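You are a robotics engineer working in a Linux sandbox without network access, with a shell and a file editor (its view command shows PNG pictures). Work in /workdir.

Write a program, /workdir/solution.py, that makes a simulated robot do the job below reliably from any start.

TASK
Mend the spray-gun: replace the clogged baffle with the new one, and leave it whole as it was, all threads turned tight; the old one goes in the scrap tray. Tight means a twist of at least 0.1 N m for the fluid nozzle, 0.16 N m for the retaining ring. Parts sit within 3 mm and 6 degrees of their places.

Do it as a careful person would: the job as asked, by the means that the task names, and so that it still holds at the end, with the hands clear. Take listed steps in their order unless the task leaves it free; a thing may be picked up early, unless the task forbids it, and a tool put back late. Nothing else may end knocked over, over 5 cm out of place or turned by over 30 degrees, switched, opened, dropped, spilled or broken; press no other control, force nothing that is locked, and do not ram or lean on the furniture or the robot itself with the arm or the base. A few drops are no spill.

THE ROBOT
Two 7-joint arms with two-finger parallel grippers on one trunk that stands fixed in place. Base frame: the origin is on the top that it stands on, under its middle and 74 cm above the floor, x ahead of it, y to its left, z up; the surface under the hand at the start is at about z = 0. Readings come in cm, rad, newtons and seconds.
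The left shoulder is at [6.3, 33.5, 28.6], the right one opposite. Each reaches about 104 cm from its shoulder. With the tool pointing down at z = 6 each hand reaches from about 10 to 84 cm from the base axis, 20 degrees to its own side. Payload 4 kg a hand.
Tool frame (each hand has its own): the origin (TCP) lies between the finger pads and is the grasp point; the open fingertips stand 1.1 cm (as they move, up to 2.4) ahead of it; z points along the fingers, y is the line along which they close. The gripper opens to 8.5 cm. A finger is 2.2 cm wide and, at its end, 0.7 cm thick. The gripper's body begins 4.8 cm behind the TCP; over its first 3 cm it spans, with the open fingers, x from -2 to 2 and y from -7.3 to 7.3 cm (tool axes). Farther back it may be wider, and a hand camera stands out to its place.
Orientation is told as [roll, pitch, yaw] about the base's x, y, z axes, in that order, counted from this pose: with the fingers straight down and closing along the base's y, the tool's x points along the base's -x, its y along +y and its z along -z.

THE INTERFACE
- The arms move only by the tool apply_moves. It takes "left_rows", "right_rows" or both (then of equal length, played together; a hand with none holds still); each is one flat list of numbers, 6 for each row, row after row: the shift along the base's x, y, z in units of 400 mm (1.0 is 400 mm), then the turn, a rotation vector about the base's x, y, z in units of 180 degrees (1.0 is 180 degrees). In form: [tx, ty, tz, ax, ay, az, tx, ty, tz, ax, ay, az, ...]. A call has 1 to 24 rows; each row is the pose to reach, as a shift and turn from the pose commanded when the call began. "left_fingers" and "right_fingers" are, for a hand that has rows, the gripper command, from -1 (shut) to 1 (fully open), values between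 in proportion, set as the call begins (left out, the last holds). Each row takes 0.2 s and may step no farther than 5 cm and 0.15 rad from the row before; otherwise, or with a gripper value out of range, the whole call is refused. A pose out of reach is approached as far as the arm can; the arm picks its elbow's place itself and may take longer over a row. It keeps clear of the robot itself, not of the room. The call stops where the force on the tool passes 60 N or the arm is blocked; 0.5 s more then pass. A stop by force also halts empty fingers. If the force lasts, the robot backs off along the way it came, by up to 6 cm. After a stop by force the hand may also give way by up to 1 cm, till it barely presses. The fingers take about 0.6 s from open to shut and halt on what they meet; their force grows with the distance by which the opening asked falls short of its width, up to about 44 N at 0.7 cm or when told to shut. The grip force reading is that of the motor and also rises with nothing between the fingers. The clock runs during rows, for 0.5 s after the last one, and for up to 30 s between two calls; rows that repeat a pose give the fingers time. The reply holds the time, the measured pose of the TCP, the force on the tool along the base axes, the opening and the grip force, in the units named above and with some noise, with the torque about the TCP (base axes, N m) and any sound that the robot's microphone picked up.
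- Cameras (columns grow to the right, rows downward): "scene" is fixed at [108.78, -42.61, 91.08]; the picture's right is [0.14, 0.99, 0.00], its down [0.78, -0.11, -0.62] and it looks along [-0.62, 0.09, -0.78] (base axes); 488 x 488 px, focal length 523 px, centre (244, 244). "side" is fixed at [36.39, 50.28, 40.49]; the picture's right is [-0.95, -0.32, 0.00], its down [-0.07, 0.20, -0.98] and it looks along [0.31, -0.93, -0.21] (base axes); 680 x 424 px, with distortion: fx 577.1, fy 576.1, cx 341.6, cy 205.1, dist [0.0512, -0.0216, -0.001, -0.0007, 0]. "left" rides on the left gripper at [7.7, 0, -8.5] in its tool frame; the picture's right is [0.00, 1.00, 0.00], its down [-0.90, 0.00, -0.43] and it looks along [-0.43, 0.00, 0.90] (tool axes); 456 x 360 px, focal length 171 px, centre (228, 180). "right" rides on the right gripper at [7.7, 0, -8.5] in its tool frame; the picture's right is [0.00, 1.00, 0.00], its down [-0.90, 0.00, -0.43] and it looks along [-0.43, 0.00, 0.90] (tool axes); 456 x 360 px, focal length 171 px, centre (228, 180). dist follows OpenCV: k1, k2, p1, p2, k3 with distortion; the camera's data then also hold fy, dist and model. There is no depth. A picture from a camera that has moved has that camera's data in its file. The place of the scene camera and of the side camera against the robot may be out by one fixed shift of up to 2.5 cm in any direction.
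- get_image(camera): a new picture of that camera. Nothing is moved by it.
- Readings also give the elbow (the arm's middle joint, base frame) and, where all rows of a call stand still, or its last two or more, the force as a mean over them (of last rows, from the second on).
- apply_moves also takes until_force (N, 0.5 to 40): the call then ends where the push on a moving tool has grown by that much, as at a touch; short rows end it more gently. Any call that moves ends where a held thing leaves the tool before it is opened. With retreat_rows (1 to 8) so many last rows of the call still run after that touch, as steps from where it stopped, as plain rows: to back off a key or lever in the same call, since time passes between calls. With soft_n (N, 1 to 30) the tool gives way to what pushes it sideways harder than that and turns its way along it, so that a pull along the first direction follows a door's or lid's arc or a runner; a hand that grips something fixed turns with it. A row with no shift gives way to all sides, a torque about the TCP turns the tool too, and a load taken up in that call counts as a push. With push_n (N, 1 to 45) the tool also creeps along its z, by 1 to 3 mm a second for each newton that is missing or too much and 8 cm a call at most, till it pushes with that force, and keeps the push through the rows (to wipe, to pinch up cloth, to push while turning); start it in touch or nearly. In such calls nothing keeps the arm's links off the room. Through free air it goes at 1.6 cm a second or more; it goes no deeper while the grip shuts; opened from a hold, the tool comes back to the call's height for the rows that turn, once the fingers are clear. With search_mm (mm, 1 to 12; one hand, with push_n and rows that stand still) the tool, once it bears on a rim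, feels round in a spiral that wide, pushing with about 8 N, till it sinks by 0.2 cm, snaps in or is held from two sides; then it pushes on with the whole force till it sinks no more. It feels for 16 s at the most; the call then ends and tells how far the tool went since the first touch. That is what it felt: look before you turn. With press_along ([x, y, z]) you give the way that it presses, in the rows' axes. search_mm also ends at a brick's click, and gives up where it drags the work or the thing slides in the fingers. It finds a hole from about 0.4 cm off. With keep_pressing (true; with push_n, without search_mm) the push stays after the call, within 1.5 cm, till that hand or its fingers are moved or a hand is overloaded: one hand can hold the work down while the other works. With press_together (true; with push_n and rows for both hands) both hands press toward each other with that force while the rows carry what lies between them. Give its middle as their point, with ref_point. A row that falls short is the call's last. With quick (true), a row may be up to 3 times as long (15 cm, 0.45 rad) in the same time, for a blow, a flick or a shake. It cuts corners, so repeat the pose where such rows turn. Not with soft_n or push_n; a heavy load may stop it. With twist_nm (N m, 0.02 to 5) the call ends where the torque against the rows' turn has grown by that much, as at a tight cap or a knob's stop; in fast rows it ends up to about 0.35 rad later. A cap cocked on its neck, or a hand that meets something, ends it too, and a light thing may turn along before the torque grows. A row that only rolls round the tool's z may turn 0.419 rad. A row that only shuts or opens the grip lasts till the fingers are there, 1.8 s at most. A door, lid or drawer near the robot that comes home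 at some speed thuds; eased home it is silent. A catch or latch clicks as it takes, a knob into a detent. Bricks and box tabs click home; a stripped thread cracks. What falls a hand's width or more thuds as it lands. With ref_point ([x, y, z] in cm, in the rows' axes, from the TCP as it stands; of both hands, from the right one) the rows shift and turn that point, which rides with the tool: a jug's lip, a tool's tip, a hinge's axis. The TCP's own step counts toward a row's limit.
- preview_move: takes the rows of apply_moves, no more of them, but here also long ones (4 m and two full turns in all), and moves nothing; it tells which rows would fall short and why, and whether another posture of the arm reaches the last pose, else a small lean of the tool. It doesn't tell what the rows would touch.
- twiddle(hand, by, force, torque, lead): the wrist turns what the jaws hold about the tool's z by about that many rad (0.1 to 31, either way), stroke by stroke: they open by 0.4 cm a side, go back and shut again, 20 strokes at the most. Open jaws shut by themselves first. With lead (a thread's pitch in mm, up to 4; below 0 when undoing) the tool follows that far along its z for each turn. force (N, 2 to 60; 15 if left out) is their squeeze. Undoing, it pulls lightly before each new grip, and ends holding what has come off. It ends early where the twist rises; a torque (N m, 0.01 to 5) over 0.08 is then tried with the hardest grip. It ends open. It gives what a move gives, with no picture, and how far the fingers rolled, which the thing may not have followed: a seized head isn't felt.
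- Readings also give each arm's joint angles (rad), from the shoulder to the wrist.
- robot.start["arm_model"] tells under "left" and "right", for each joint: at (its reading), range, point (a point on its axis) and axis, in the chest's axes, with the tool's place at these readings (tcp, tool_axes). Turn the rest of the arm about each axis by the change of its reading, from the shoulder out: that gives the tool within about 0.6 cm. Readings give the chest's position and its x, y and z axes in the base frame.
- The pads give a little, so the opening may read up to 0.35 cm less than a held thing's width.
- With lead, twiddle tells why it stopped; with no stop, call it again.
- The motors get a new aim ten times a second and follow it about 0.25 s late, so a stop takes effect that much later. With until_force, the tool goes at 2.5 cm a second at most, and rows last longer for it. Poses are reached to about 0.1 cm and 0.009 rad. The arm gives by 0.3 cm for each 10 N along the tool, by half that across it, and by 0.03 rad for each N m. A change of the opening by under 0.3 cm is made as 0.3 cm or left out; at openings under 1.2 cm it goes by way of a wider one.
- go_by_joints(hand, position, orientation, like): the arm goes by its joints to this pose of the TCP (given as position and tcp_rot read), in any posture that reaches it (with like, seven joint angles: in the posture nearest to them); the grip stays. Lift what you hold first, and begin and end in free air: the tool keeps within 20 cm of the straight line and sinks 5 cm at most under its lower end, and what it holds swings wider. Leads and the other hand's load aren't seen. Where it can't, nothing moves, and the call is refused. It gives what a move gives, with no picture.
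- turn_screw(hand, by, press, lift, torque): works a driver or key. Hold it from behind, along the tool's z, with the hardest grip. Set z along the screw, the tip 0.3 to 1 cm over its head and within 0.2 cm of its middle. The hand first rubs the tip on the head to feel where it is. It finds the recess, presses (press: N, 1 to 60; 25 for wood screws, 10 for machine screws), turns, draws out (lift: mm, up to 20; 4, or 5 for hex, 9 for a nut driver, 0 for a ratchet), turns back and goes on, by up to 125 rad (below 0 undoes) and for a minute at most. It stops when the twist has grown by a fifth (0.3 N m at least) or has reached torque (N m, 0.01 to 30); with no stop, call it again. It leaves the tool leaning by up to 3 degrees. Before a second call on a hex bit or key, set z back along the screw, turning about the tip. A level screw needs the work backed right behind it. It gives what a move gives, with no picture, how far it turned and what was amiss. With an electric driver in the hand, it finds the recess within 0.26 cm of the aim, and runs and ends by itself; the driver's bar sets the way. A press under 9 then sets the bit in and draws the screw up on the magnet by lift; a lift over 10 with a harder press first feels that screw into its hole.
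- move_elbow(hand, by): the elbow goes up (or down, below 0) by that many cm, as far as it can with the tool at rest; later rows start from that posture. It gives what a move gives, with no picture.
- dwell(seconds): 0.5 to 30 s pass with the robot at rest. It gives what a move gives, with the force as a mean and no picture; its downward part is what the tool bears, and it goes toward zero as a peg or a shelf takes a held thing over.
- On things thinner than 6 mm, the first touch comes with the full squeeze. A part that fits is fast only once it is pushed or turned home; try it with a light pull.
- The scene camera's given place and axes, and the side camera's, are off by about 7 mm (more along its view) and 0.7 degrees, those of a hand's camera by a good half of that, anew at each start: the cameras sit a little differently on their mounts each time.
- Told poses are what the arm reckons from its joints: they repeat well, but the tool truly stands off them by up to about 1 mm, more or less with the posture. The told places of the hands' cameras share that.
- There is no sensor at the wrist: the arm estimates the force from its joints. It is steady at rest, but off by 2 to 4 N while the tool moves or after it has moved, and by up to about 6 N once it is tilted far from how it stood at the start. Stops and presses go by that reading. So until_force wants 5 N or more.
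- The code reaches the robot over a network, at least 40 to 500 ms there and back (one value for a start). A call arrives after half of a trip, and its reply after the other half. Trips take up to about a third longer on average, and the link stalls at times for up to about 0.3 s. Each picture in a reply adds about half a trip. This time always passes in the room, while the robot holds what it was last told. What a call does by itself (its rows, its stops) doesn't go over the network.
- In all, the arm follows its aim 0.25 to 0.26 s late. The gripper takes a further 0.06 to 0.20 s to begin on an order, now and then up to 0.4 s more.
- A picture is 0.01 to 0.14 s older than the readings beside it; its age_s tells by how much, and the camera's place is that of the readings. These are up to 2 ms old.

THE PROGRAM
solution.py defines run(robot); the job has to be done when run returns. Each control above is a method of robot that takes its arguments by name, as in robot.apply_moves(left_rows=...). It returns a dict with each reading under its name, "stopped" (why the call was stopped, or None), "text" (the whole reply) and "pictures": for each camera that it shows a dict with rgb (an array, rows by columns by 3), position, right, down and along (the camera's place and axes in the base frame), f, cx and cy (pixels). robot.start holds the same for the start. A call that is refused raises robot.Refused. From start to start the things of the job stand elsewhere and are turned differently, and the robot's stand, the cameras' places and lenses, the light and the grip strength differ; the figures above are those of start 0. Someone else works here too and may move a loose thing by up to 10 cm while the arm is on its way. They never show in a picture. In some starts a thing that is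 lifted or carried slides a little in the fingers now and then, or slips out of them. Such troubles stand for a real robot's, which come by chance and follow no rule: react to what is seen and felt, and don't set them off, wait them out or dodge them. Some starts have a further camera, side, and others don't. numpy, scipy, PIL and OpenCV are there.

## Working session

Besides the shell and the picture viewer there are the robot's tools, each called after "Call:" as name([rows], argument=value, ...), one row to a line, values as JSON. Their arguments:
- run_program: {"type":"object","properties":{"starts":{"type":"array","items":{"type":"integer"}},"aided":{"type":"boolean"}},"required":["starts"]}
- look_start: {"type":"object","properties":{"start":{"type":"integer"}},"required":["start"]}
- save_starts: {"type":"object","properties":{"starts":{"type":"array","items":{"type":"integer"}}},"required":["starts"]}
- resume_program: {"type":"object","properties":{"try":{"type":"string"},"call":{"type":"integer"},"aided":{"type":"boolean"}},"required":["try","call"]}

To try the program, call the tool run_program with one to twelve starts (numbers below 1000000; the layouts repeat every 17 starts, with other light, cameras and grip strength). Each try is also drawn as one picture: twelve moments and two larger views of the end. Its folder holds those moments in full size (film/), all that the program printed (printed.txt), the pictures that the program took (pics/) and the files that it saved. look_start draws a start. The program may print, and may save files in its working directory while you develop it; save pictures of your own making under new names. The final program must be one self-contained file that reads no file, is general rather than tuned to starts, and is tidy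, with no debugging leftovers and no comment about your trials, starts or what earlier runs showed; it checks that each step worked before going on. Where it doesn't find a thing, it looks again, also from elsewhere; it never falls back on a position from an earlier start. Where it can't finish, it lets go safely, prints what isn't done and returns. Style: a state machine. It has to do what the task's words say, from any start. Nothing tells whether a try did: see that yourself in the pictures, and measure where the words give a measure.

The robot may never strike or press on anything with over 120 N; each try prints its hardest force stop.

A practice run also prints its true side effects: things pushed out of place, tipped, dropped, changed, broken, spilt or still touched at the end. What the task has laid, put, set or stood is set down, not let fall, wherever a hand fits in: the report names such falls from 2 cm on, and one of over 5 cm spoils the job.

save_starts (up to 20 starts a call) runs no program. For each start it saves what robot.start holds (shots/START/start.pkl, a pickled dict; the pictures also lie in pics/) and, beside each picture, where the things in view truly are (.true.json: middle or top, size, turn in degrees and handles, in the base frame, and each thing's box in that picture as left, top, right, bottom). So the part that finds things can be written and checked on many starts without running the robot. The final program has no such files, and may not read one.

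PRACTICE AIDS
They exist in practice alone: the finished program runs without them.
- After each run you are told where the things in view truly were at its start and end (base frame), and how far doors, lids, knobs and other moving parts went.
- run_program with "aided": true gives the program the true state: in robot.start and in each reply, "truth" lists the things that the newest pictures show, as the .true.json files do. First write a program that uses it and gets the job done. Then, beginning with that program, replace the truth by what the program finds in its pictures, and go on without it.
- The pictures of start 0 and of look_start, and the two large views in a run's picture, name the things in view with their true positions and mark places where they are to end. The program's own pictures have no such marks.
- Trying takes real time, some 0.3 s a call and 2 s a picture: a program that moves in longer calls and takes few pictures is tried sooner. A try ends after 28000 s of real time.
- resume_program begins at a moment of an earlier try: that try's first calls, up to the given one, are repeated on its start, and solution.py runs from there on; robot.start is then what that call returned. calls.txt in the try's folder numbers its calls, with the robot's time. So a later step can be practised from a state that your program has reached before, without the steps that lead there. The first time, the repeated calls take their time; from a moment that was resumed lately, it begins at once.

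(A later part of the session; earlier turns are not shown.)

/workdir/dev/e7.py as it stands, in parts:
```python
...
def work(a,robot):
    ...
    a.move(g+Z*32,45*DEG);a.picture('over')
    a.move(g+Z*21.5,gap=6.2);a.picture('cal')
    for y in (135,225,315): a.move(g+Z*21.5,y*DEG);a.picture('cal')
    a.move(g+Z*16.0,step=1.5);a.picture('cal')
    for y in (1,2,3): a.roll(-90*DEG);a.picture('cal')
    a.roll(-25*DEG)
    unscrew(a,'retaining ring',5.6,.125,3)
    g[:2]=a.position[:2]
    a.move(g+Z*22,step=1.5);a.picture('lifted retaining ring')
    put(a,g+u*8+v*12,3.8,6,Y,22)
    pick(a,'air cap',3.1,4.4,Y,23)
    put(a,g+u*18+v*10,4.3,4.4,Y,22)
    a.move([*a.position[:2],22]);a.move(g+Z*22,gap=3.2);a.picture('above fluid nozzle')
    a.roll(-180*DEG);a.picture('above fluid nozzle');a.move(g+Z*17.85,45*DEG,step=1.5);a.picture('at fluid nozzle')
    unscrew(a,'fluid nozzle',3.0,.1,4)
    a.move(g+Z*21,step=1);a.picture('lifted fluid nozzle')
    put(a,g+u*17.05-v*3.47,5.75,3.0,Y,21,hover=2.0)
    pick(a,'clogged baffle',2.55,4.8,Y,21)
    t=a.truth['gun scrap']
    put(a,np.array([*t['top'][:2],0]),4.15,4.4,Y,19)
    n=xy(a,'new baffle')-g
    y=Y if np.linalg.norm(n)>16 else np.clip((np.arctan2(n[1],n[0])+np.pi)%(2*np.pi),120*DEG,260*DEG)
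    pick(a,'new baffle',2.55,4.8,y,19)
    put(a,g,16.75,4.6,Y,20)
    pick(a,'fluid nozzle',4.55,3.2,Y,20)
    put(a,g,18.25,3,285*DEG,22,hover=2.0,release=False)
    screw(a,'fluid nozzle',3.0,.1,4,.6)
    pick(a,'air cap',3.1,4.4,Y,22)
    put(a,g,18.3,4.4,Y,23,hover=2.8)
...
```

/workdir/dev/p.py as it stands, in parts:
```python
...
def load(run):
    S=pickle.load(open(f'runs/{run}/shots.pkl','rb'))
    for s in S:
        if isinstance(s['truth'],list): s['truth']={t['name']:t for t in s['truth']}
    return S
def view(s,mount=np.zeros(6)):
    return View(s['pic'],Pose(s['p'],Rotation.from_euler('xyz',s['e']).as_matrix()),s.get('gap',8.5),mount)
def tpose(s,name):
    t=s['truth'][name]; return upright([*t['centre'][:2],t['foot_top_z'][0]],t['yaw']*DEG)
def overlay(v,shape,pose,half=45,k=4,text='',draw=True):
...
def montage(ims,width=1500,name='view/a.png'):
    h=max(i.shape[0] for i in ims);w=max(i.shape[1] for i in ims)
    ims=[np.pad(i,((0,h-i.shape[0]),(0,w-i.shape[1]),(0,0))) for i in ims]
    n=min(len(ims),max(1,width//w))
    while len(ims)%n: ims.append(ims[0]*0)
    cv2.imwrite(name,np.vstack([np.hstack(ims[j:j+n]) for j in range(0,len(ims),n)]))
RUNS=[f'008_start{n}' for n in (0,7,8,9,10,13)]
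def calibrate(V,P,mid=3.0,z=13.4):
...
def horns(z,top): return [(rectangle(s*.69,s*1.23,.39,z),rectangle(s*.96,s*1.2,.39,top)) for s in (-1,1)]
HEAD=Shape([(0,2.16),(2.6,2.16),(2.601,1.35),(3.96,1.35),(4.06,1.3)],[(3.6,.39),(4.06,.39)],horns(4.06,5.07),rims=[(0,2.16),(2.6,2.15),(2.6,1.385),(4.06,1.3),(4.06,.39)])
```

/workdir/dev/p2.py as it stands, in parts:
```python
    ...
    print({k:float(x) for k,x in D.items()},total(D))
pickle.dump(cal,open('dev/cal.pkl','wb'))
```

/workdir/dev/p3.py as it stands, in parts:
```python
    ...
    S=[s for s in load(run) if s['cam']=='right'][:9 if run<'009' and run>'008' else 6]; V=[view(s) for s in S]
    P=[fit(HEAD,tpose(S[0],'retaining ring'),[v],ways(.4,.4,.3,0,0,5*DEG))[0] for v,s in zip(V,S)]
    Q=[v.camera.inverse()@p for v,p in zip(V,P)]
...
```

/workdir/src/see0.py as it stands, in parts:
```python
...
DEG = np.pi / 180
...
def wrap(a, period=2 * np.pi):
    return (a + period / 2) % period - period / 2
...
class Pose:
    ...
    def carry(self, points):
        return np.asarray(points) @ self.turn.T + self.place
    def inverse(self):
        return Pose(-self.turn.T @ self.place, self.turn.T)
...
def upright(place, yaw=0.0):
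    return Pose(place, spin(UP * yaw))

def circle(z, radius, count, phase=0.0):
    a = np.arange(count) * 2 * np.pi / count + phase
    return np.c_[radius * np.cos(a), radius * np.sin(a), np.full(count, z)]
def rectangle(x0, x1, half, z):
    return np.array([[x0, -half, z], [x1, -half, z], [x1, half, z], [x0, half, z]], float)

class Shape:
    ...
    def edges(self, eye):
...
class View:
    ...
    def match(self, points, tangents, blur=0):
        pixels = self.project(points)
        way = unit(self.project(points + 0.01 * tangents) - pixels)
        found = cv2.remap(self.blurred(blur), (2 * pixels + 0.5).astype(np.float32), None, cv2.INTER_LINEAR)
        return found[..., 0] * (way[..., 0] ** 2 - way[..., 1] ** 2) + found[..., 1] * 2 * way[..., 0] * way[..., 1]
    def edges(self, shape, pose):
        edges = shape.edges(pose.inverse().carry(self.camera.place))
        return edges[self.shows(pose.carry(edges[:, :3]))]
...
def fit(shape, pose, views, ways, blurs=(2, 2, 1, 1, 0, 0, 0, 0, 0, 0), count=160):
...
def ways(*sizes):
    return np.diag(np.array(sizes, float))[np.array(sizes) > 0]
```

```bash
cd /workdir && cat > dev/p4.py <<'E'
from p import *
cal={}
for run in RUNS:
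    S=load(run)[:6]; V=[view(s) for s in S]
    P=[fit(HEAD,tpose(S[0],'retaining ring'),[v],ways(.4,.4,.3,0,0,5*DEG))[0] for v,s in zip(V,S)]
    Q=[v.camera.inverse()@p for v,p in zip(V,P)]
    x,r=calibrate(V,P); print(run,x,r[6:].reshape(-1,3).std(0)); cal[run]=x
pickle.dump(cal,open('dev/cal.pkl','wb'))
M={
'ring':(dict(R=2.16,Rb=2.16,Rt=2.15,Ri=1.385,Rs=1.8),lambda d:Shape([(0,d['R']),(2.6,d['R'])],[(0,d['Rs']),(2.1,d['Rs']),(2.101,d['Ri']),(2.6,d['Ri'])],rims=[(0,d['R']),(2.6,d['Rt']),(2.6,d['Ri']),(0,d['Rs'])]),'retaining ring',['released retaining ring','above retaining ring','at retaining ring','lifted retaining ring','carried retaining ring']),
'cap':(dict(F=1.6,zf=.3,zb=0,C=1.35,Ct=1.3,Ch=.39,zc=2.26,zt=3.27),lambda d:Shape([(d['zb'],d['F']),(d['zf'],d['F']),(d['zf']+.001,d['C']),(d['zc']-.1,d['C']),(d['zc'],d['Ct'])],[(1.8,d['Ch']),(d['zc'],d['Ch'])],horns(d['zc'],d['zt']),rims=[(d['zb'],d['F']),(d['zf'],d['F']),(d['zf'],d['C']),(d['zc'],d['Ct']),(d['zc'],d['Ch'])]),'air cap',['released air cap','above air cap','at air cap']),
'noz':(dict(H=.98,z0=1.9,z1=2.9,K=.7,zk=3.95,T=.15,zt=4.2),lambda d:Shape([(d['z1'],d['K']),(d['zk'],d['T']),(d['zt'],d['T'])],[],[(circle(d['z0'],d['H'],6,30*DEG),circle(d['z1'],d['H'],6,30*DEG))],rims=[(d['z1'],d['K']),(d['zt'],d['T'])],grain=.1),'fluid nozzle',['released fluid nozzle','above fluid nozzle','at fluid nozzle','tight fluid nozzle']),
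'baf':(dict(R=1.6,Rt=1.6,Ri=.62,Rl=.6,zb=0),lambda d:Shape([(d['zb'],d['R']),(1,d['Rt'])],[(0,d['Rl']),(1,d['Ri'])]),'new baffle',['released new baffle','above new baffle','at new baffle']),
'seat':(dict(R=1.75,Ri=.7),lambda d:Shape([(-1,d['R']),(0,d['R'])],[(-1,d['Ri']),(0,d['Ri'])],rims=[(0,d['R']),(0,d['Ri'])]),None,['lifted clogged baffle','carried new baffle']),
}
ims=[]
ALL={run:load(run) for run in RUNS}
for key,(D,make,name,tags) in M.items():
    V=[];P=[]
    for run in RUNS:
        for s in ALL[run]:
            if s['tag'] in tags and (not name or s['truth'][name]['tilt']<1):
                V.append(view(s,cal[run][:6])); P.append(tpose(s,name) if name else upright([*cal[run][6:],14.2]))
    for it in range(3):
        H=make(D); R=[fit(H,p,[v],ways(.2,.2,0.03,0,0,3*DEG)*(1 if it==0 else .3)) for v,p in zip(V,P)]
        P=[Pose([*r[0].place[:2],p.place[2]],r[0].turn) for r,p in zip(R,P)]
        def total(d):
            H=make(d); t=[]
            for v,(p,_) in zip(V,R):
                e=v.edges(H,p); t.append(v.match(p.carry(e[None,:,:3]),e[None,:,3:]@p.turn.T).mean())
            return np.mean(t)
        for k in D:
            ds=np.array([-.06,-.03,0,.03,.06]); t=np.array([total({**D,k:D[k]+d}) for d in ds]); w=np.exp((t-t.max())/(np.ptp(t)*.15+1e-9))
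            D[k]=round(D[k]+np.average(ds,weights=w),3)
        print(key,len(V),{k:float(x) for k,x in D.items()},total(D),min(r[1] for r in R))
    H=make(D)
    for i in np.linspace(0,len(V)-1,5).astype(int): ims.append(overlay(V[i],H,R[i][0],*((48,3) if key=='ring' else (36,4) if key=='cap' else (29,5)),text=f'{R[i][1]:.2f}'))
montage(ims)
E
time python dev/p4.py
```

```text
008_start0 [ -0.295  -0.168  -0.162  -0.003  -0.011  -0.002  54.132 -37.251] [1.105 0.522 0.436]
008_start7 [ -0.036   0.048   0.089   0.001  -0.002  -0.001  53.953 -37.361] [0.305 0.982 0.663]
008_start8 [  0.015   0.161  -0.133  -0.005  -0.002  -0.001  54.093 -37.049] [0.437 0.498 0.201]
008_start9 [  0.253  -0.185  -0.283  -0.001  -0.001  -0.001  54.046 -37.044] [0.431 0.267 0.482]
008_start10 [  0.042  -0.207   0.122   0.002   0.003   0.001  50.687 -33.553] [0.605 0.413 0.441]
008_start13 [  0.217   0.128   0.129  -0.004  -0.002  -0.001  54.06  -37.135] [0.66  0.449 0.637]
ring 35 {'R': 2.161, 'Rb': 2.16, 'Rt': 2.149, 'Ri': 1.373, 'Rs': 1.858} 1.9430078225779788 1.2194309533335423
ring 35 {'R': 2.161, 'Rb': 2.16, 'Rt': 2.147, 'Ri': 1.37, 'Rs': 1.912} 1.9851752800599567 1.231887618940908
ring 35 {'R': 2.159, 'Rb': 2.16, 'Rt': 2.146, 'Ri': 1.37, 'Rs': 1.955} 2.011330006454843 1.278311443814806
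cap 33 {'F': 1.588, 'zf': 0.345, 'zb': -0.003, 'C': 1.314, 'Ct': 1.329, 'Ch': 0.38, 'zc': 2.237, 'zt': 3.251} 1.7178775878220864 1.313919024693446
cap 33 {'F': 1.581, 'zf': 0.381, 'zb': 0.013, 'C': 1.313, 'Ct': 1.33, 'Ch': 0.385, 'zc': 2.223, 'zt': 3.23} 1.7386915170243675 1.3780238475657856
cap 33 {'F': 1.573, 'zf': 0.424, 'zb': 0.022, 'C': 1.32, 'Ct': 1.331, 'Ch': 0.385, 'zc': 2.216, 'zt': 3.229} 1.7539782416086214 1.3854982316186724
noz 41 {'H': 0.983, 'z0': 1.94, 'z1': 2.89, 'K': 0.652, 'zk': 3.908, 'T': 0.133, 'zt': 4.185} 1.3658717349087557 0.5184661812033914
noz 41 {'H': 0.987, 'z0': 1.972, 'z1': 2.902, 'K': 0.628, 'zk': 3.904, 'T': 0.129, 'zt': 4.166} 1.416524469960766 0.5053157315214767
noz 41 {'H': 0.989, 'z0': 1.968, 'z1': 2.909, 'K': 0.629, 'zk': 3.891, 'T': 0.128, 'zt': 4.162} 1.4250898991900203 0.4981272560111825
baf 20 {'R': 1.583, 'Rt': 1.591, 'Ri': 0.593, 'Rl': 0.625, 'zb': -0.017} 1.659489241336784 1.2992776012937648
baf 20 {'R': 1.564, 'Rt': 1.585, 'Ri': 0.59, 'Rl': 0.615, 'zb': -0.029} 1.6623600843390307 1.3009159768015022
baf 20 {'R': 1.557, 'Rt': 1.583, 'Ri': 0.585, 'Rl': 0.617, 'zb': -0.026} 1.672989401814243 1.3204338061751166
seat 12 {'R': 1.749, 'Ri': 0.654} 1.3505778658597427 0.9538658006789784
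seat 12 {'R': 1.745, 'Ri': 0.613} 1.3921387755304953 1.0932753572601563
seat 12 {'R': 1.74, 'Ri': 0.598} 1.3901089089595011 1.1673469905938496
real	0m50.877s
user	0m49.485s
sys	0m1.817s
```

View /workdir/view/a.png

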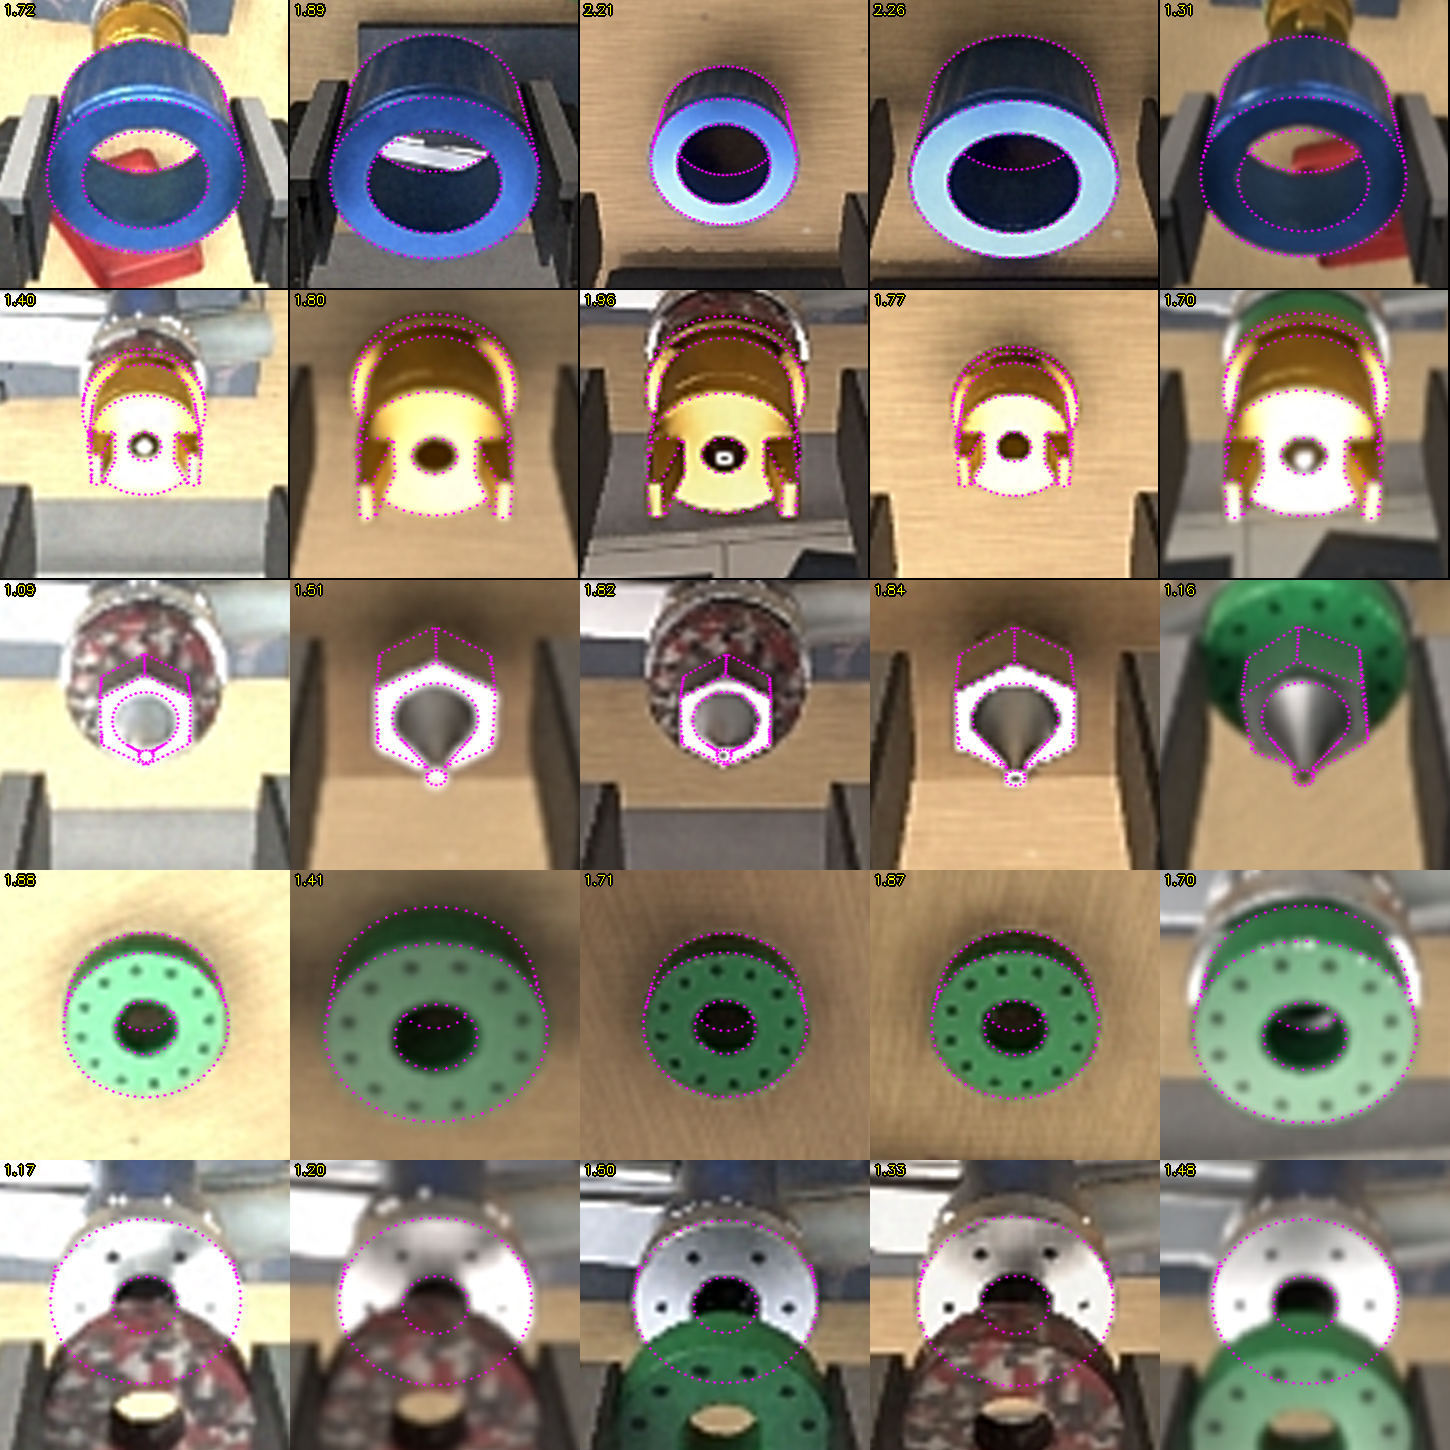

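```bash
cd /workdir && cat >> dev/p.py <<'E'
RING=Shape([(0,2.16),(2.6,2.16)],[(0,1.98),(2.2,1.98),(2.201,1.38),(2.6,1.38)],rims=[(0,2.16),(2.6,2.15),(2.6,1.375),(0,1.98)])
CAP=Shape([(0,1.58),(.42,1.58),(.421,1.33),(2.23,1.33)],[(0,1.1),(1.8,1.1),(1.801,.385),(2.23,.385)],horns(2.23,3.24),rims=[(0,1.58),(.42,1.58),(.42,1.33),(2.23,1.32),(2.23,.385),(0,1.1)],grain=.12)
NOZ=Shape([(0,.5),(2.9,.5),(2.901,.63),(3.9,.13),(4.17,.13)],[],[(circle(1.95,.985,6,30*DEG),circle(2.9,.985,6,30*DEG))],rims=[(0,.5),(2.9,.63),(4.17,.13)],grain=.08)
BAF=Shape([(0,1.58),(1,1.585)],[(0,.61),(1,.59)],grain=.12)
SH={'retaining ring':RING,'air cap':CAP,'fluid nozzle':NOZ,'new baffle':BAF,'clogged baffle':BAF}
E
cat > dev/p5.py <<'E'
from p import *
cal=pickle.load(open('dev/cal.pkl','rb'))
name=sys.argv[1]; ims=[]
for run in RUNS:
    S=load(run); H=SH[name]
    A=np.array([s['pic']['position']-Pose(s['p'],Rotation.from_euler('xyz',s['e']).as_matrix()).carry([-7.685,0,8.37]) for s in S]).mean(0)
    v0=view(S[3]); rel=v0.hand.inverse()@Pose(v0.told.place-A,v0.told.turn)
    rel=Pose([-7.685,0,8.37],Rotation.from_matrix([view(s).hand.turn.T@view(s).told.turn for s in S[:9]]).mean().as_matrix())
    print(run)
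    for s in S:
        if s['tag'].endswith(name) and s['tag'].split()[0] in('gripped','lifted','carried','hover'):
            v=view(s,cal[run][:6]); v.hand=Pose(v.told.place-A,v.told.turn)@rel.inverse()
            t=s['truth'][name]; tp=v.hand.inverse()@upright(np.array(t['centre'])-H.middle,t['yaw']*DEG)
            tp.place[1]=0
            p,sc=fit(H,v.hand@tp,[v],np.c_[ways(.25,.08,.2,1*DEG,5*DEG,4*DEG)[:,:3]@v.hand.turn.T,ways(.25,.08,.2,1*DEG,5*DEG,4*DEG)[:,3:]@v.hand.turn.T],blurs=(1.5,1,1,.5,0,0,0,0,0,0,0,0,0,0))
            q=v.hand.inverse()@p
            print(f"  {s['tag'][:7]:8}",'foot',q.place.round(2),'mid',q.carry(H.middle).round(2),'lean',(q.turn[:2,2]/DEG).round(1),'dyaw',round(wrap(q.yaw-tp.yaw)/DEG,1),'| true mid',tp.carry(H.middle).round(2)[[0,2]],t['tilt'],f'{sc:.2f}')
            ims.append(overlay(v,H,p,36,3,text=f'{run[4:]} {s["tag"][:7]} {sc:.2f}'))
montage(ims)
E
python dev/p5.py 'retaining ring';python dev/p5.py 'fluid nozzle'
```

```text
008_start0
  lifted   foot [ 0.12  0.   -2.83] mid [ 0.08 -0.   -1.53] lean [-1.9 -0.2] dyaw -3.1 | true mid [-0.   -1.47] 0 1.82
  carried  foot [-0.    0.12 -2.81] mid [-0.03  0.11 -1.51] lean [-1.4 -0.7] dyaw -0.9 | true mid [-0.11 -1.49] 0 2.09
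  hover r  foot [-0.04  0.1  -2.79] mid [-0.05  0.1  -1.49] lean [-0.5  0. ] dyaw -2.2 | true mid [-0.1  -1.51] 0 2.24
  gripped  foot [ 0.08  0.11 -2.83] mid [ 0.06  0.1  -1.53] lean [-1.  -0.2] dyaw 0.1 | true mid [-0.02 -1.31] 0 2.21
  lifted   foot [ 0.08  0.11 -2.81] mid [ 0.05  0.1  -1.51] lean [-1.3 -0.3] dyaw -3.3 | true mid [-0.03 -1.3 ] 0 2.42
  carried  foot [ 0.26  0.01 -2.89] mid [ 0.25  0.02 -1.59] lean [-0.6  0.3] dyaw -0.2 | true mid [ 0.15 -1.41] 1 1.80
  hover r  foot [ 0.26  0.01 -2.88] mid [ 0.21  0.01 -1.58] lean [-2.4 -0.1] dyaw -2.8 | true mid [ 0.15 -1.34] 0 1.81
008_start7
  lifted   foot [ 0.59  0.07 -1.82] mid [ 0.57  0.05 -0.52] lean [-1.  -0.7] dyaw 4.1 | true mid [ 0.86 -0.73] 1 0.36
  carried  foot [-1.15  0.35 -1.53] mid [-0.94  0.29 -0.25] lean [ 9.6 -2.3] dyaw 5.0 | true mid [-1.03 -0.8 ] 1 0.85
  hover r  foot [-0.42  0.06 -2.  ] mid [-0.34  0.05 -0.7 ] lean [ 3.3 -0.6] dyaw 2.4 | true mid [-1.06 -0.74] 0 0.71
008_start8
  lifted   foot [-0.1   0.09 -2.14] mid [-0.1   0.09 -0.84] lean [-0.2 -0.2] dyaw -1.0 | true mid [-0.04 -0.83] 0 1.80
  carried  foot [-0.1  -0.05 -2.11] mid [-0.13 -0.06 -0.81] lean [-1.2 -0.4] dyaw 0.8 | true mid [-0.03 -0.8 ] 0 2.04
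  hover r  foot [-0.1  -0.06 -2.11] mid [-0.11 -0.06 -0.81] lean [-0.4  0.1] dyaw -0.3 | true mid [ 0.01 -0.79] 0 2.16
  gripped  foot [-0.1  -0.07 -2.63] mid [-0.12 -0.07 -1.33] lean [-1.   0.1] dyaw 4.2 | true mid [-0.01 -1.26] 0 2.08
  lifted   foot [-0.1  -0.06 -2.62] mid [-0.13 -0.06 -1.33] lean [-1.  -0.4] dyaw -2.1 | true mid [-0.03 -1.26] 0 2.23
  carried  foot [-0.11  0.08 -2.64] mid [-0.15  0.09 -1.34] lean [-1.7  0.2] dyaw 0.6 | true mid [-0.05 -1.29] 0 1.76
  hover r  foot [-0.1   0.08 -2.65] mid [-0.14  0.09 -1.35] lean [-1.7  0.1] dyaw 0.4 | true mid [-0.07 -1.26] 0 1.81
008_start9
  lifted   foot [-0.08  0.03 -2.66] mid [-0.08  0.03 -1.36] lean [ 0.1 -0. ] dyaw -1.6 | true mid [-0.07 -1.33] 0 1.84
  carried  foot [-0.07 -0.09 -2.62] mid [-0.07 -0.09 -1.32] lean [-0.2 -0.2] dyaw -3.8 | true mid [ 0.03 -1.3 ] 0 2.42
  hover r  foot [-0.07 -0.1  -2.61] mid [-0.07 -0.1  -1.31] lean [-0.1  0. ] dyaw -7.7 | true mid [-0.07 -1.3 ] 0 2.47
  gripped  foot [-0.03 -0.1  -2.59] mid [-0.05 -0.1  -1.29] lean [-0.5  0. ] dyaw 0.6 | true mid [ 0.04 -1.29] 0 2.36
  lifted   foot [-0.02 -0.09 -2.59] mid [-0.04 -0.1  -1.29] lean [-0.7 -0.1] dyaw -2.3 | true mid [ 0.04 -1.36] 0 2.61
  carried  foot [-0.07  0.03 -2.6 ] mid [-0.11  0.02 -1.3 ] lean [-1.8 -0.2] dyaw -3.1 | true mid [ 0.03 -1.28] 0 1.78
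  hover r  foot [-0.06  0.03 -2.61] mid [-0.1   0.03 -1.31] lean [-1.8 -0.3] dyaw -2.9 | true mid [ 0.   -1.26] 0 1.82
008_start10
  lifted   foot [-0.01  0.1  -2.56] mid [-0.02  0.09 -1.26] lean [-0.6 -0.1] dyaw 5.0 | true mid [ 0.03 -1.31] 0 2.33
  carried  foot [-0.08  0.07 -2.56] mid [-0.09  0.06 -1.26] lean [-0.2 -0.4] dyaw -2.8 | true mid [-0.03 -1.22] 0 2.34
  hover r  foot [-0.08  0.06 -2.55] mid [-0.09  0.06 -1.25] lean [-0.4 -0.1] dyaw -1.8 | true mid [ 0.02 -1.25] 0 2.52
  gripped  foot [-0.03  0.06 -2.58] mid [-0.03  0.06 -1.28] lean [0.1 0. ] dyaw 0.6 | true mid [-0.02 -1.23] 0 2.40
  lifted   foot [-0.04  0.06 -2.56] mid [-0.04  0.06 -1.26] lean [0.1 0. ] dyaw 0.7 | true mid [-0.01 -1.26] 0 2.62
  carried  foot [ 0.15  0.09 -2.58] mid [ 0.12  0.09 -1.28] lean [-1.3 -0.3] dyaw -2.0 | true mid [ 0.07 -1.24] 0 1.84
  hover r  foot [ 0.17  0.08 -2.6 ] mid [ 0.14  0.08 -1.3 ] lean [-1.2 -0.3] dyaw 3.4 | true mid [ 0.07 -1.31] 0 1.88
008_start13
  lifted   foot [ 0.02 -0.07 -2.68] mid [ 0.01 -0.06 -1.38] lean [-0.   0.3] dyaw -0.5 | true mid [-0.05 -1.3 ] 0 1.32
  carried  foot [ 0.01  0.03 -2.53] mid [-0.01  0.02 -1.23] lean [-0.7 -0.4] dyaw -5.3 | true mid [-0.04 -1.35] 0 2.11
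  hover r  foot [ 0.03  0.02 -2.54] mid [ 0.01  0.02 -1.24] lean [-0.8  0. ] dyaw -2.4 | true mid [-0.02 -1.36] 0 2.23
  gripped  foot [-0.02  0.02 -2.52] mid [-0.02  0.02 -1.22] lean [-0.3  0.1] dyaw -2.1 | true mid [ 0.   -1.28] 0 2.09
  lifted   foot [ 0.02  0.02 -2.55] mid [ 0.01  0.02 -1.25] lean [-0.8  0.1] dyaw -2.1 | true mid [-0.04 -1.33] 0 2.27
  carried  foot [ 0.01 -0.06 -2.68] mid [ 0.01 -0.06 -1.38] lean [-0.1  0.1] dyaw 0.9 | true mid [-0.04 -1.29] 0 1.38
  hover r  foot [ 0.01 -0.06 -2.68] mid [ 0.01 -0.05 -1.38] lean [0.1 0.3] dyaw 0.7 | true mid [ 0.   -1.29] 0 1.42
008_start0
  lifted   foot [ 0.02  0.03 -4.49] mid [ 0.    0.03 -2.41] lean [-0.5  0. ] dyaw 2.7 | true mid [-0.08 -2.49] 0 1.17
  carried  foot [ 0.04  0.11 -4.67] mid [ 0.03  0.11 -2.59] lean [-0.3 -0. ] dyaw 0.1 | true mid [-0.13 -2.46] 0 1.77
  hover f  foot [ 0.03  0.1  -4.77] mid [ 0.07  0.11 -2.68] lean [1.1 0.1] dyaw -0.1 | true mid [-0.11 -2.54] 0 1.78
  gripped  foot [ 0.16  0.06 -4.57] mid [ 0.05  0.11 -2.49] lean [-2.8  1.4] dyaw 0.5 | true mid [ 0.01 -2.51] 3 1.55
  lifted   foot [ 0.09  0.01 -4.78] mid [ 0.12  0.09 -2.69] lean [1.  2.4] dyaw 0.7 | true mid [-0.01 -2.53] 3 1.63
  carried  foot [ 0.32  0.09 -5.14] mid [ 0.33  0.09 -3.05] lean [ 0.2 -0. ] dyaw 1.0 | true mid [ 0.   -2.76] 1 1.39
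  hover f  foot [-0.28 -0.04 -4.63] mid [-0.12  0.01 -2.55] lean [4.5 1.2] dyaw 0.6 | true mid [ 0.01 -2.77] 1 1.33
008_start7
  lifted   foot [-0.02 -0.34 -3.83] mid [ 0.05 -0.37 -1.75] lean [ 1.9 -0.8] dyaw -6.5 | true mid [-0.01 -1.84] 0 0.39
  carried  foot [-0.72  0.71 -4.42] mid [-0.68  0.71 -2.34] lean [1.  0.1] dyaw 4.0 | true mid [-1.09 -2.11] 0 1.46
  hover f  foot [-0.89  0.69 -4.17] mid [-0.87  0.69 -2.08] lean [0.6 0.2] dyaw -1.7 | true mid [-1.12 -2.12] 0 1.54
  gripped  foot [-0.85  0.64 -4.03] mid [-0.81  0.63 -1.94] lean [ 0.9 -0.4] dyaw -0.4 | true mid [-1.1  -1.95] 4 1.07
  lifted   foot [-0.75  0.61 -4.19] mid [-0.69  0.63 -2.1 ] lean [1.6 0.6] dyaw -5.2 | true mid [-1.03 -1.97] 3 1.19
  carried  foot [ 0.38 -0.1  -4.14] mid [ 0.5  -0.06 -2.06] lean [3.2 1.1] dyaw 12.7 | true mid [-0.01 -1.92] 4 0.25
  hover f  foot [-0.33 -0.01 -3.83] mid [-0.11 -0.08 -1.76] lean [ 6.1 -1.9] dyaw 3.0 | true mid [ 0.02 -1.94] 4 0.31
008_start8
  lifted   foot [ 0.03  0.01 -4.63] mid [ 0.06  0.02 -2.54] lean [0.9 0.2] dyaw 1.7 | true mid [ 0.13 -2.55] 0 0.96
  carried  foot [ 0.22 -0.05 -4.81] mid [ 0.24 -0.06 -2.73] lean [ 0.6 -0.3] dyaw 1.7 | true mid [ 0.16 -2.57] 0 1.70
  hover f  foot [ 0.13 -0.08 -4.7 ] mid [ 0.15 -0.08 -2.62] lean [0.5 0.1] dyaw 0.2 | true mid [ 0.15 -2.51] 0 1.48
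  gripped  foot [ 0.02 -0.05 -4.61] mid [-0.   -0.06 -2.52] lean [-0.8 -0.5] dyaw -1.8 | true mid [-0.01 -2.41] 0 1.26
  lifted   foot [-0.01 -0.09 -4.63] mid [-0.   -0.08 -2.54] lean [0.4 0.2] dyaw -0.4 | true mid [-0.06 -2.41] 0 1.43
  carried  foot [-0.35 -0.02 -4.35] mid [-0.28  0.   -2.26] lean [2.1 0.6] dyaw 2.3 | true mid [-0.1  -2.41] 1 0.93
  hover f  foot [-0.42 -0.05 -4.28] mid [-0.34 -0.01 -2.2 ] lean [2.2 1. ] dyaw 2.3 | true mid [-0.05 -2.41] 1 1.03
008_start9
  lifted   foot [ 0.09  0.04 -4.93] mid [ 0.16  0.01 -2.84] lean [ 1.9 -0.7] dyaw 2.3 | true mid [-0.03 -2.51] 0 1.11
  carried  foot [ 0.02 -0.07 -4.7 ] mid [ 0.   -0.09 -2.62] lean [-0.4 -0.8] dyaw -0.7 | true mid [-0.09 -2.62] 0 1.91
  hover f  foot [-0.02 -0.1  -4.72] mid [-0.01 -0.11 -2.63] lean [ 0.5 -0.2] dyaw -1.6 | true mid [-0.04 -2.56] 0 1.90
  gripped  foot [ 0.33 -0.05 -4.64] mid [ 0.22 -0.09 -2.56] lean [-3.  -1.2] dyaw -0.2 | true mid [ 0.02 -2.47] 0 1.49
  lifted   foot [ 0.06 -0.1  -4.54] mid [ 0.06 -0.11 -2.46] lean [ 0.1 -0.3] dyaw -2.5 | true mid [ 0.07 -2.4 ] 0 1.76
  carried  foot [ 0.12  0.02 -4.78] mid [ 0.17  0.01 -2.69] lean [ 1.1 -0.4] dyaw 1.9 | true mid [ 0.01 -2.38] 1 1.16
  hover f  foot [ 0.09  0.03 -4.75] mid [ 0.14  0.01 -2.66] lean [ 1.3 -0.5] dyaw 1.7 | true mid [ 0.05 -2.41] 1 1.22
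008_start10
  lifted   foot [ 0.13  0.12 -4.95] mid [ 0.18  0.13 -2.86] lean [1.2 0.5] dyaw -0.5 | true mid [-0.01 -2.71] 0 1.18
  carried  foot [ 0.05  0.09 -4.98] mid [ 0.08  0.08 -2.89] lean [ 0.9 -0.3] dyaw 0.5 | true mid [ 0.02 -2.72] 0 1.96
  hover f  foot [ 0.05  0.08 -5.05] mid [ 0.12  0.07 -2.97] lean [ 1.9 -0.3] dyaw 0.2 | true mid [-0.   -2.74] 0 1.91
  gripped  foot [ 0.01  0.08 -4.5 ] mid [-0.03  0.08 -2.42] lean [-1.1  0. ] dyaw 3.5 | true mid [ 0.03 -2.48] 2 1.54
  lifted   foot [ 0.02  0.01 -4.64] mid [ 0.05  0.06 -2.56] lean [0.8 1.3] dyaw 0.1 | true mid [ 0.03 -2.44] 2 1.90
  carried  foot [ 0.    0.05 -4.45] mid [ 0.01  0.09 -2.36] lean [0.3 1.2] dyaw -8.0 | true mid [ 0.03 -2.48] 2 1.21
  hover f  foot [-0.39  0.22 -4.6 ] mid [-0.04  0.18 -2.54] lean [ 9.7 -1.3] dyaw 2.0 | true mid [ 0.09 -2.44] 2 1.11
008_start13
  lifted   foot [-0.86  0.02 -4.23] mid [-0.37  0.01 -2.2 ] lean [13.6 -0.2] dyaw -2.1 | true mid [ 0.  -2.5] 0 0.88
  carried  foot [ 0.18 -0.01 -4.57] mid [ 0.17  0.   -2.49] lean [-0.4  0.3] dyaw -0.8 | true mid [ 0.09 -2.46] 0 1.64
  hover f  foot [ 0.15 -0.02 -4.63] mid [ 0.19 -0.01 -2.54] lean [1.  0.4] dyaw -0.8 | true mid [ 0.03 -2.45] 0 1.63
  gripped  foot [ 0.26  0.01 -4.55] mid [ 0.17  0.01 -2.47] lean [-2.3 -0.2] dyaw -0.3 | true mid [ 0.04 -2.49] 0 1.48
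  lifted   foot [ 0.15  0.02 -4.64] mid [ 0.17  0.01 -2.56] lean [ 0.7 -0.3] dyaw 0.4 | true mid [-0.01 -2.49] 0 1.61
  carried  foot [ 0.18 -0.04 -4.72] mid [ 0.2  -0.04 -2.64] lean [ 0.6 -0.1] dyaw 1.1 | true mid [ 0.09 -2.54] 1 1.01
  hover f  foot [-0.4   0.06 -4.38] mid [-0.16  0.01 -2.31] lean [ 6.7 -1.3] dyaw 0.2 | true mid [ 0.   -2.47] 0 0.95
```

View /workdir/view/a.png

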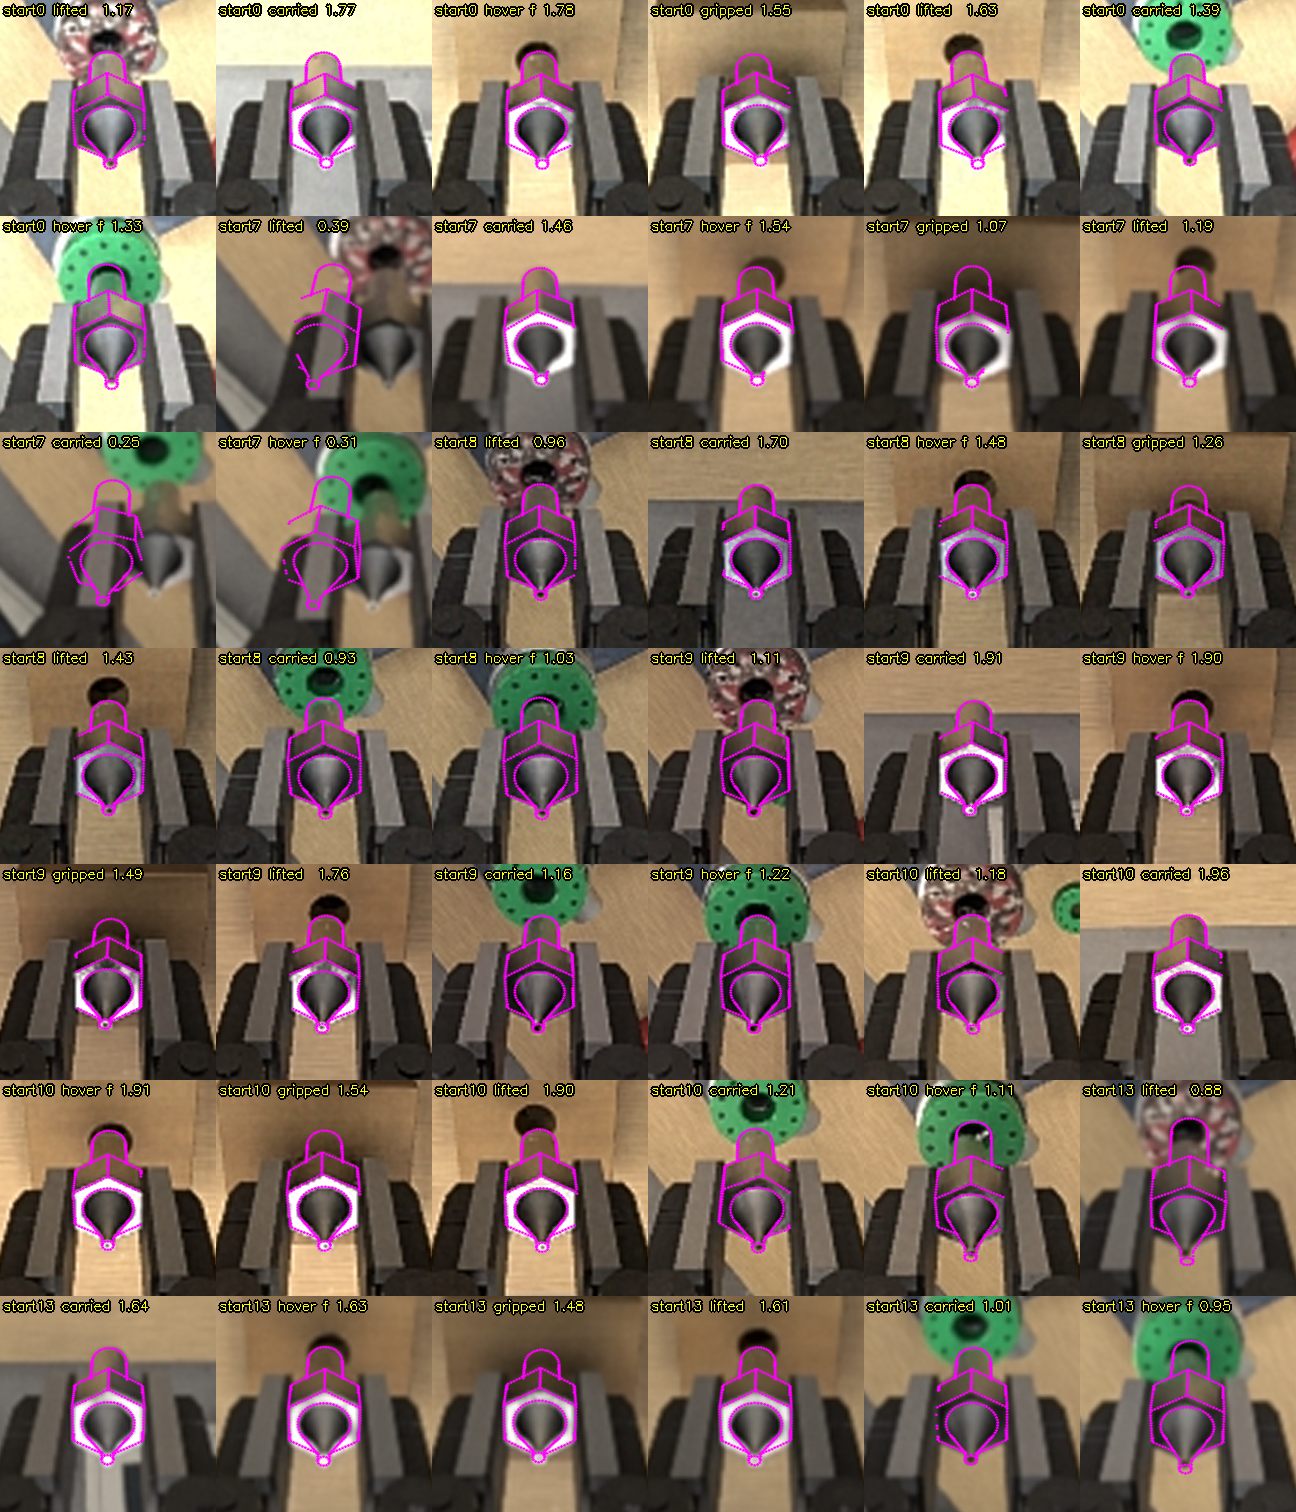

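```bash
cd /workdir && cat > dev/p6.py <<'E'
from p import *
cal=pickle.load(open('dev/cal.pkl','rb'))
def box(l,w,z0,z1,c=0,l0=None,w0=None): return [(rectangle(c-(l0 or l)/2,c+(l0 or l)/2,(w0 or w)/2,z0),rectangle(c-l/2,c+l/2,w/2,z1))]
M={
'plate':(dict(l=18,w=12,h=1.0,c=3.5),lambda d:Shape(prisms=box(d['l'],d['w'],0,d['h'],d['c']),grain=.4)),
'block':(dict(l=5.5,h=1.4,r=.65),lambda d:Shape([],[(0,d['r']),(d['h'],d['r'])],box(d['l'],d['l'],0,d['h']),rims=[(d['h'],d['r'])],grain=.2)),
'tray':(dict(l=11,w=8.5,h=2.5,l0=10.5,w0=8),lambda d:Shape(prisms=box(d['l'],d['w'],0,d['h'],0,d['l0'],d['w0']),grain=.3)),
}
ims=[]
ALL={run:load(run)[:9] for run in RUNS}
for key,(D,make) in M.items():
    V=[[view(s,cal[run][:6]) for s in ALL[run]] for run in RUNS]
    G=[upright([*cal[run][6:],1.2],135*DEG) for run in RUNS]
    P=G if key=='plate' else [g@Pose([17.05,3.47,0]) for g in G] if key=='block' else [tpose(ALL[r][0],'scrap tray') for r in RUNS]
    for it in range(4):
        H=make(D); R=[fit(H,p,v,ways(.1,.1,0,0,0,1*DEG)*(.1 if key=='plate' else 1),blurs=(1,1,0,0,0)) for v,p in zip(V,P)]
        def total(d):
            H=make(d); t=[]
            for vs,(p,_) in zip(V,R):
              for v in vs[:5]:
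                e=v.edges(H,p)
                if len(e): t.append(v.match(p.carry(e[None,:,:3]),e[None,:,3:]@p.turn.T,1 if it<1 else 0)[0])
            return np.concatenate(t).mean()
        for k in D:
            ds=np.array([-.06,-.03,0,.03,.06])*[10,5,3,2][it]*(.3 if k=='r' else 1); t=np.array([total({**D,k:D[k]+d}) for d in ds]); w=np.exp((t-t.max())/(np.ptp(t)*.15+1e-9))
            D[k]=round(D[k]+np.average(ds,weights=w),3)
        print(key,len(V),{k:float(x) for k,x in D.items()},total(D),min(r[1] for r in R))
    H=make(D); print([(g.inverse()@r[0]).place.round(2) for g,r in zip(G,R)])
    for i,j in ((0,1),(2,3),(4,4),(5,1)): ims.append(overlay(V[i][j],H,R[i][0],*((90,2) if key=='plate' else (36,5) if key=='block' else (60,3)),text=f'{R[i][1]:.2f}'))
montage(ims)
s=pickle.load(open('shots/0/start.pkl','rb'))
print(s['arm_model'])
E
time python dev/p6.py; ls runs/008_start8/film runs/008_start8
```

```text
plate 6 {'l': 18.075, 'w': 12.045, 'h': 1.187, 'c': 3.512} 0.997927451157211 0.8830451575987454
plate 6 {'l': 18.063, 'w': 12.027, 'h': 1.228, 'c': 3.521} 1.3640328508661408 0.9530537398387525
plate 6 {'l': 18.051, 'w': 12.013, 'h': 1.249, 'c': 3.52} 1.3655975999585785 0.9525330276502297
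plate 6 {'l': 18.041, 'w': 12.005, 'h': 1.262, 'c': 3.517} 1.3658701848387391 0.9513676863983435
[array([ 0.  , -0.01,  0.  ]), array([ 0.  , -0.01,  0.  ]), array([-0.  , -0.01,  0.  ]), array([-0.,  0.,  0.]), array([0.  , 0.01, 0.  ]), array([ 0., -0.,  0.])]
block 6 {'l': 5.206, 'h': 1.052, 'r': 0.664} 0.8655371098474776 0.6548015115043563
block 6 {'l': 5.083, 'h': 1.072, 'r': 0.623} 1.4371990864026143 0.9945671680436501
block 6 {'l': 5.052, 'h': 1.132, 'r': 0.629} 1.5091991678884804 1.075658984490474
block 6 {'l': 5.04, 'h': 1.182, 'r': 0.62} 1.5460023198807848 1.0996543383031563
[array([17.07,  3.54,  0.  ]), array([17.32,  3.34,  0.  ]), array([17.15,  3.34,  0.  ]), array([17.16,  3.59,  0.  ]), array([17.16,  3.64,  0.  ]), array([17.18,  3.64,  0.  ])]
tray 6 {'l': 10.703, 'w': 8.231, 'h': 2.457, 'l0': 10.281, 'w0': 7.857} 1.1913190038852195 0.9822270613676135
tray 6 {'l': 10.7, 'w': 8.207, 'h': 2.47, 'l0': 10.454, 'w0': 7.946} 1.4903384018276886 1.1103944459577098
tray 6 {'l': 10.608, 'w': 8.201, 'h': 2.484, 'l0': 10.544, 'w0': 7.95} 1.5240375534859782 1.0998160296352242
tray 6 {'l': 10.558, 'w': 8.199, 'h': 2.491, 'l0': 10.508, 'w0': 7.948} 1.5354838879747275 1.1072554210250065
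[array([-21.63,  -1.26,   0.  ]), array([-16.78,   0.09,   0.  ]), array([-23.79,  -4.69,   0.  ]), array([-24.02,   4.55,   0.  ]), array([-23.04,  -6.75,   0.  ]), array([-20.94,  -5.59,   0.  ])]
{'left': {'at': [0.5777, 0.54332, -0.2611, 0.92084, 0.13474, 1.69175, 2.35462], 'range': [[-3.05433, 3.05433], [-2.19911, 2.19911], [-3.05433, 3.05433], [0.03491, 2.53073], [-3.05433, 3.05433], [-2.04204, 2.04204], [-3.05433, 3.05433]], 'point': [[6.0, 33.0, -12.83], [6.29, 33.45, 0.0], [15.75, 28.04, 18.01], [24.41, 21.66, 36.1], [38.57, 6.58, 38.7], [45.99, -0.87, 39.97], [45.97, -0.88, 23.22]], 'axis': [[0.0, 0.0, -1.0], [0.5461, 0.8377, 0.0], [0.4331, -0.2824, 0.856], [0.7127, 0.6886, -0.1335], [0.7013, -0.7026, 0.1203], [0.7078, 0.7065, -0.0002], [-0.0004, 0.0002, -1.0]], 'slides': [False, False, False, False, False, False, False], 'tcp': [45.97, -0.88, 9.02], 'tool_axes': [[-1.0, -0.0007, 0.0004], [-0.0007, 1.0, 0.0002], [-0.0004, 0.0002, -1.0]]}, 'right': {'at': [-1.3741, -0.26354, -0.91787, 1.49313, -0.21502, 1.80903, -2.71626], 'range': [[-3.05433, 3.05433], [-2.19911, 2.19911], [-3.05433, 3.05433], [0.03491, 2.53073], [-3.05433, 3.05433], [-2.04204, 2.04204], [-3.05433, 3.05433]], 'point': [[6.0, -33.0, -12.83], [5.47, -33.11, 0.0], [3.78, -27.85, 20.32], [2.99, -21.92, 40.49], [21.76, -29.69, 45.21], [31.16, -33.9, 47.68], [31.12, -33.85, 30.93]], 'axis': [[0.0, 0.0, 1.0], [0.9807, 0.1954, 0.0], [0.0509, -0.2555, -0.9655], [0.446, 0.8708, -0.2069], [-0.8869, 0.399, -0.2327], [0.4101, 0.912, 0.0005], [0.0028, -0.0018, 1.0]], 'slides': [False, False, False, False, False, False, False], 'tcp': [31.08, -33.82, 16.73], 'tool_axes': [[-1.0, -0.0028, 0.0028], [-0.0028, 1.0, 0.0019], [-0.0028, 0.0018, -1.0]]}}
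runs/008_start8:
calls.txt
film
film.png
log.txt
pics
printed.txt
shots.pkl
solution.py

runs/008_start8/film:
00_0s.png
01_22s.png
02_46s.png
03_63s.png
04_87s.png
05_112s.png
06_143s.png
07_181s.png
08_226s.png
09_269s.png
10_333s.png
11_394s.png
real	0m27.689s
user	0m27.156s
sys	0m0.873s
```

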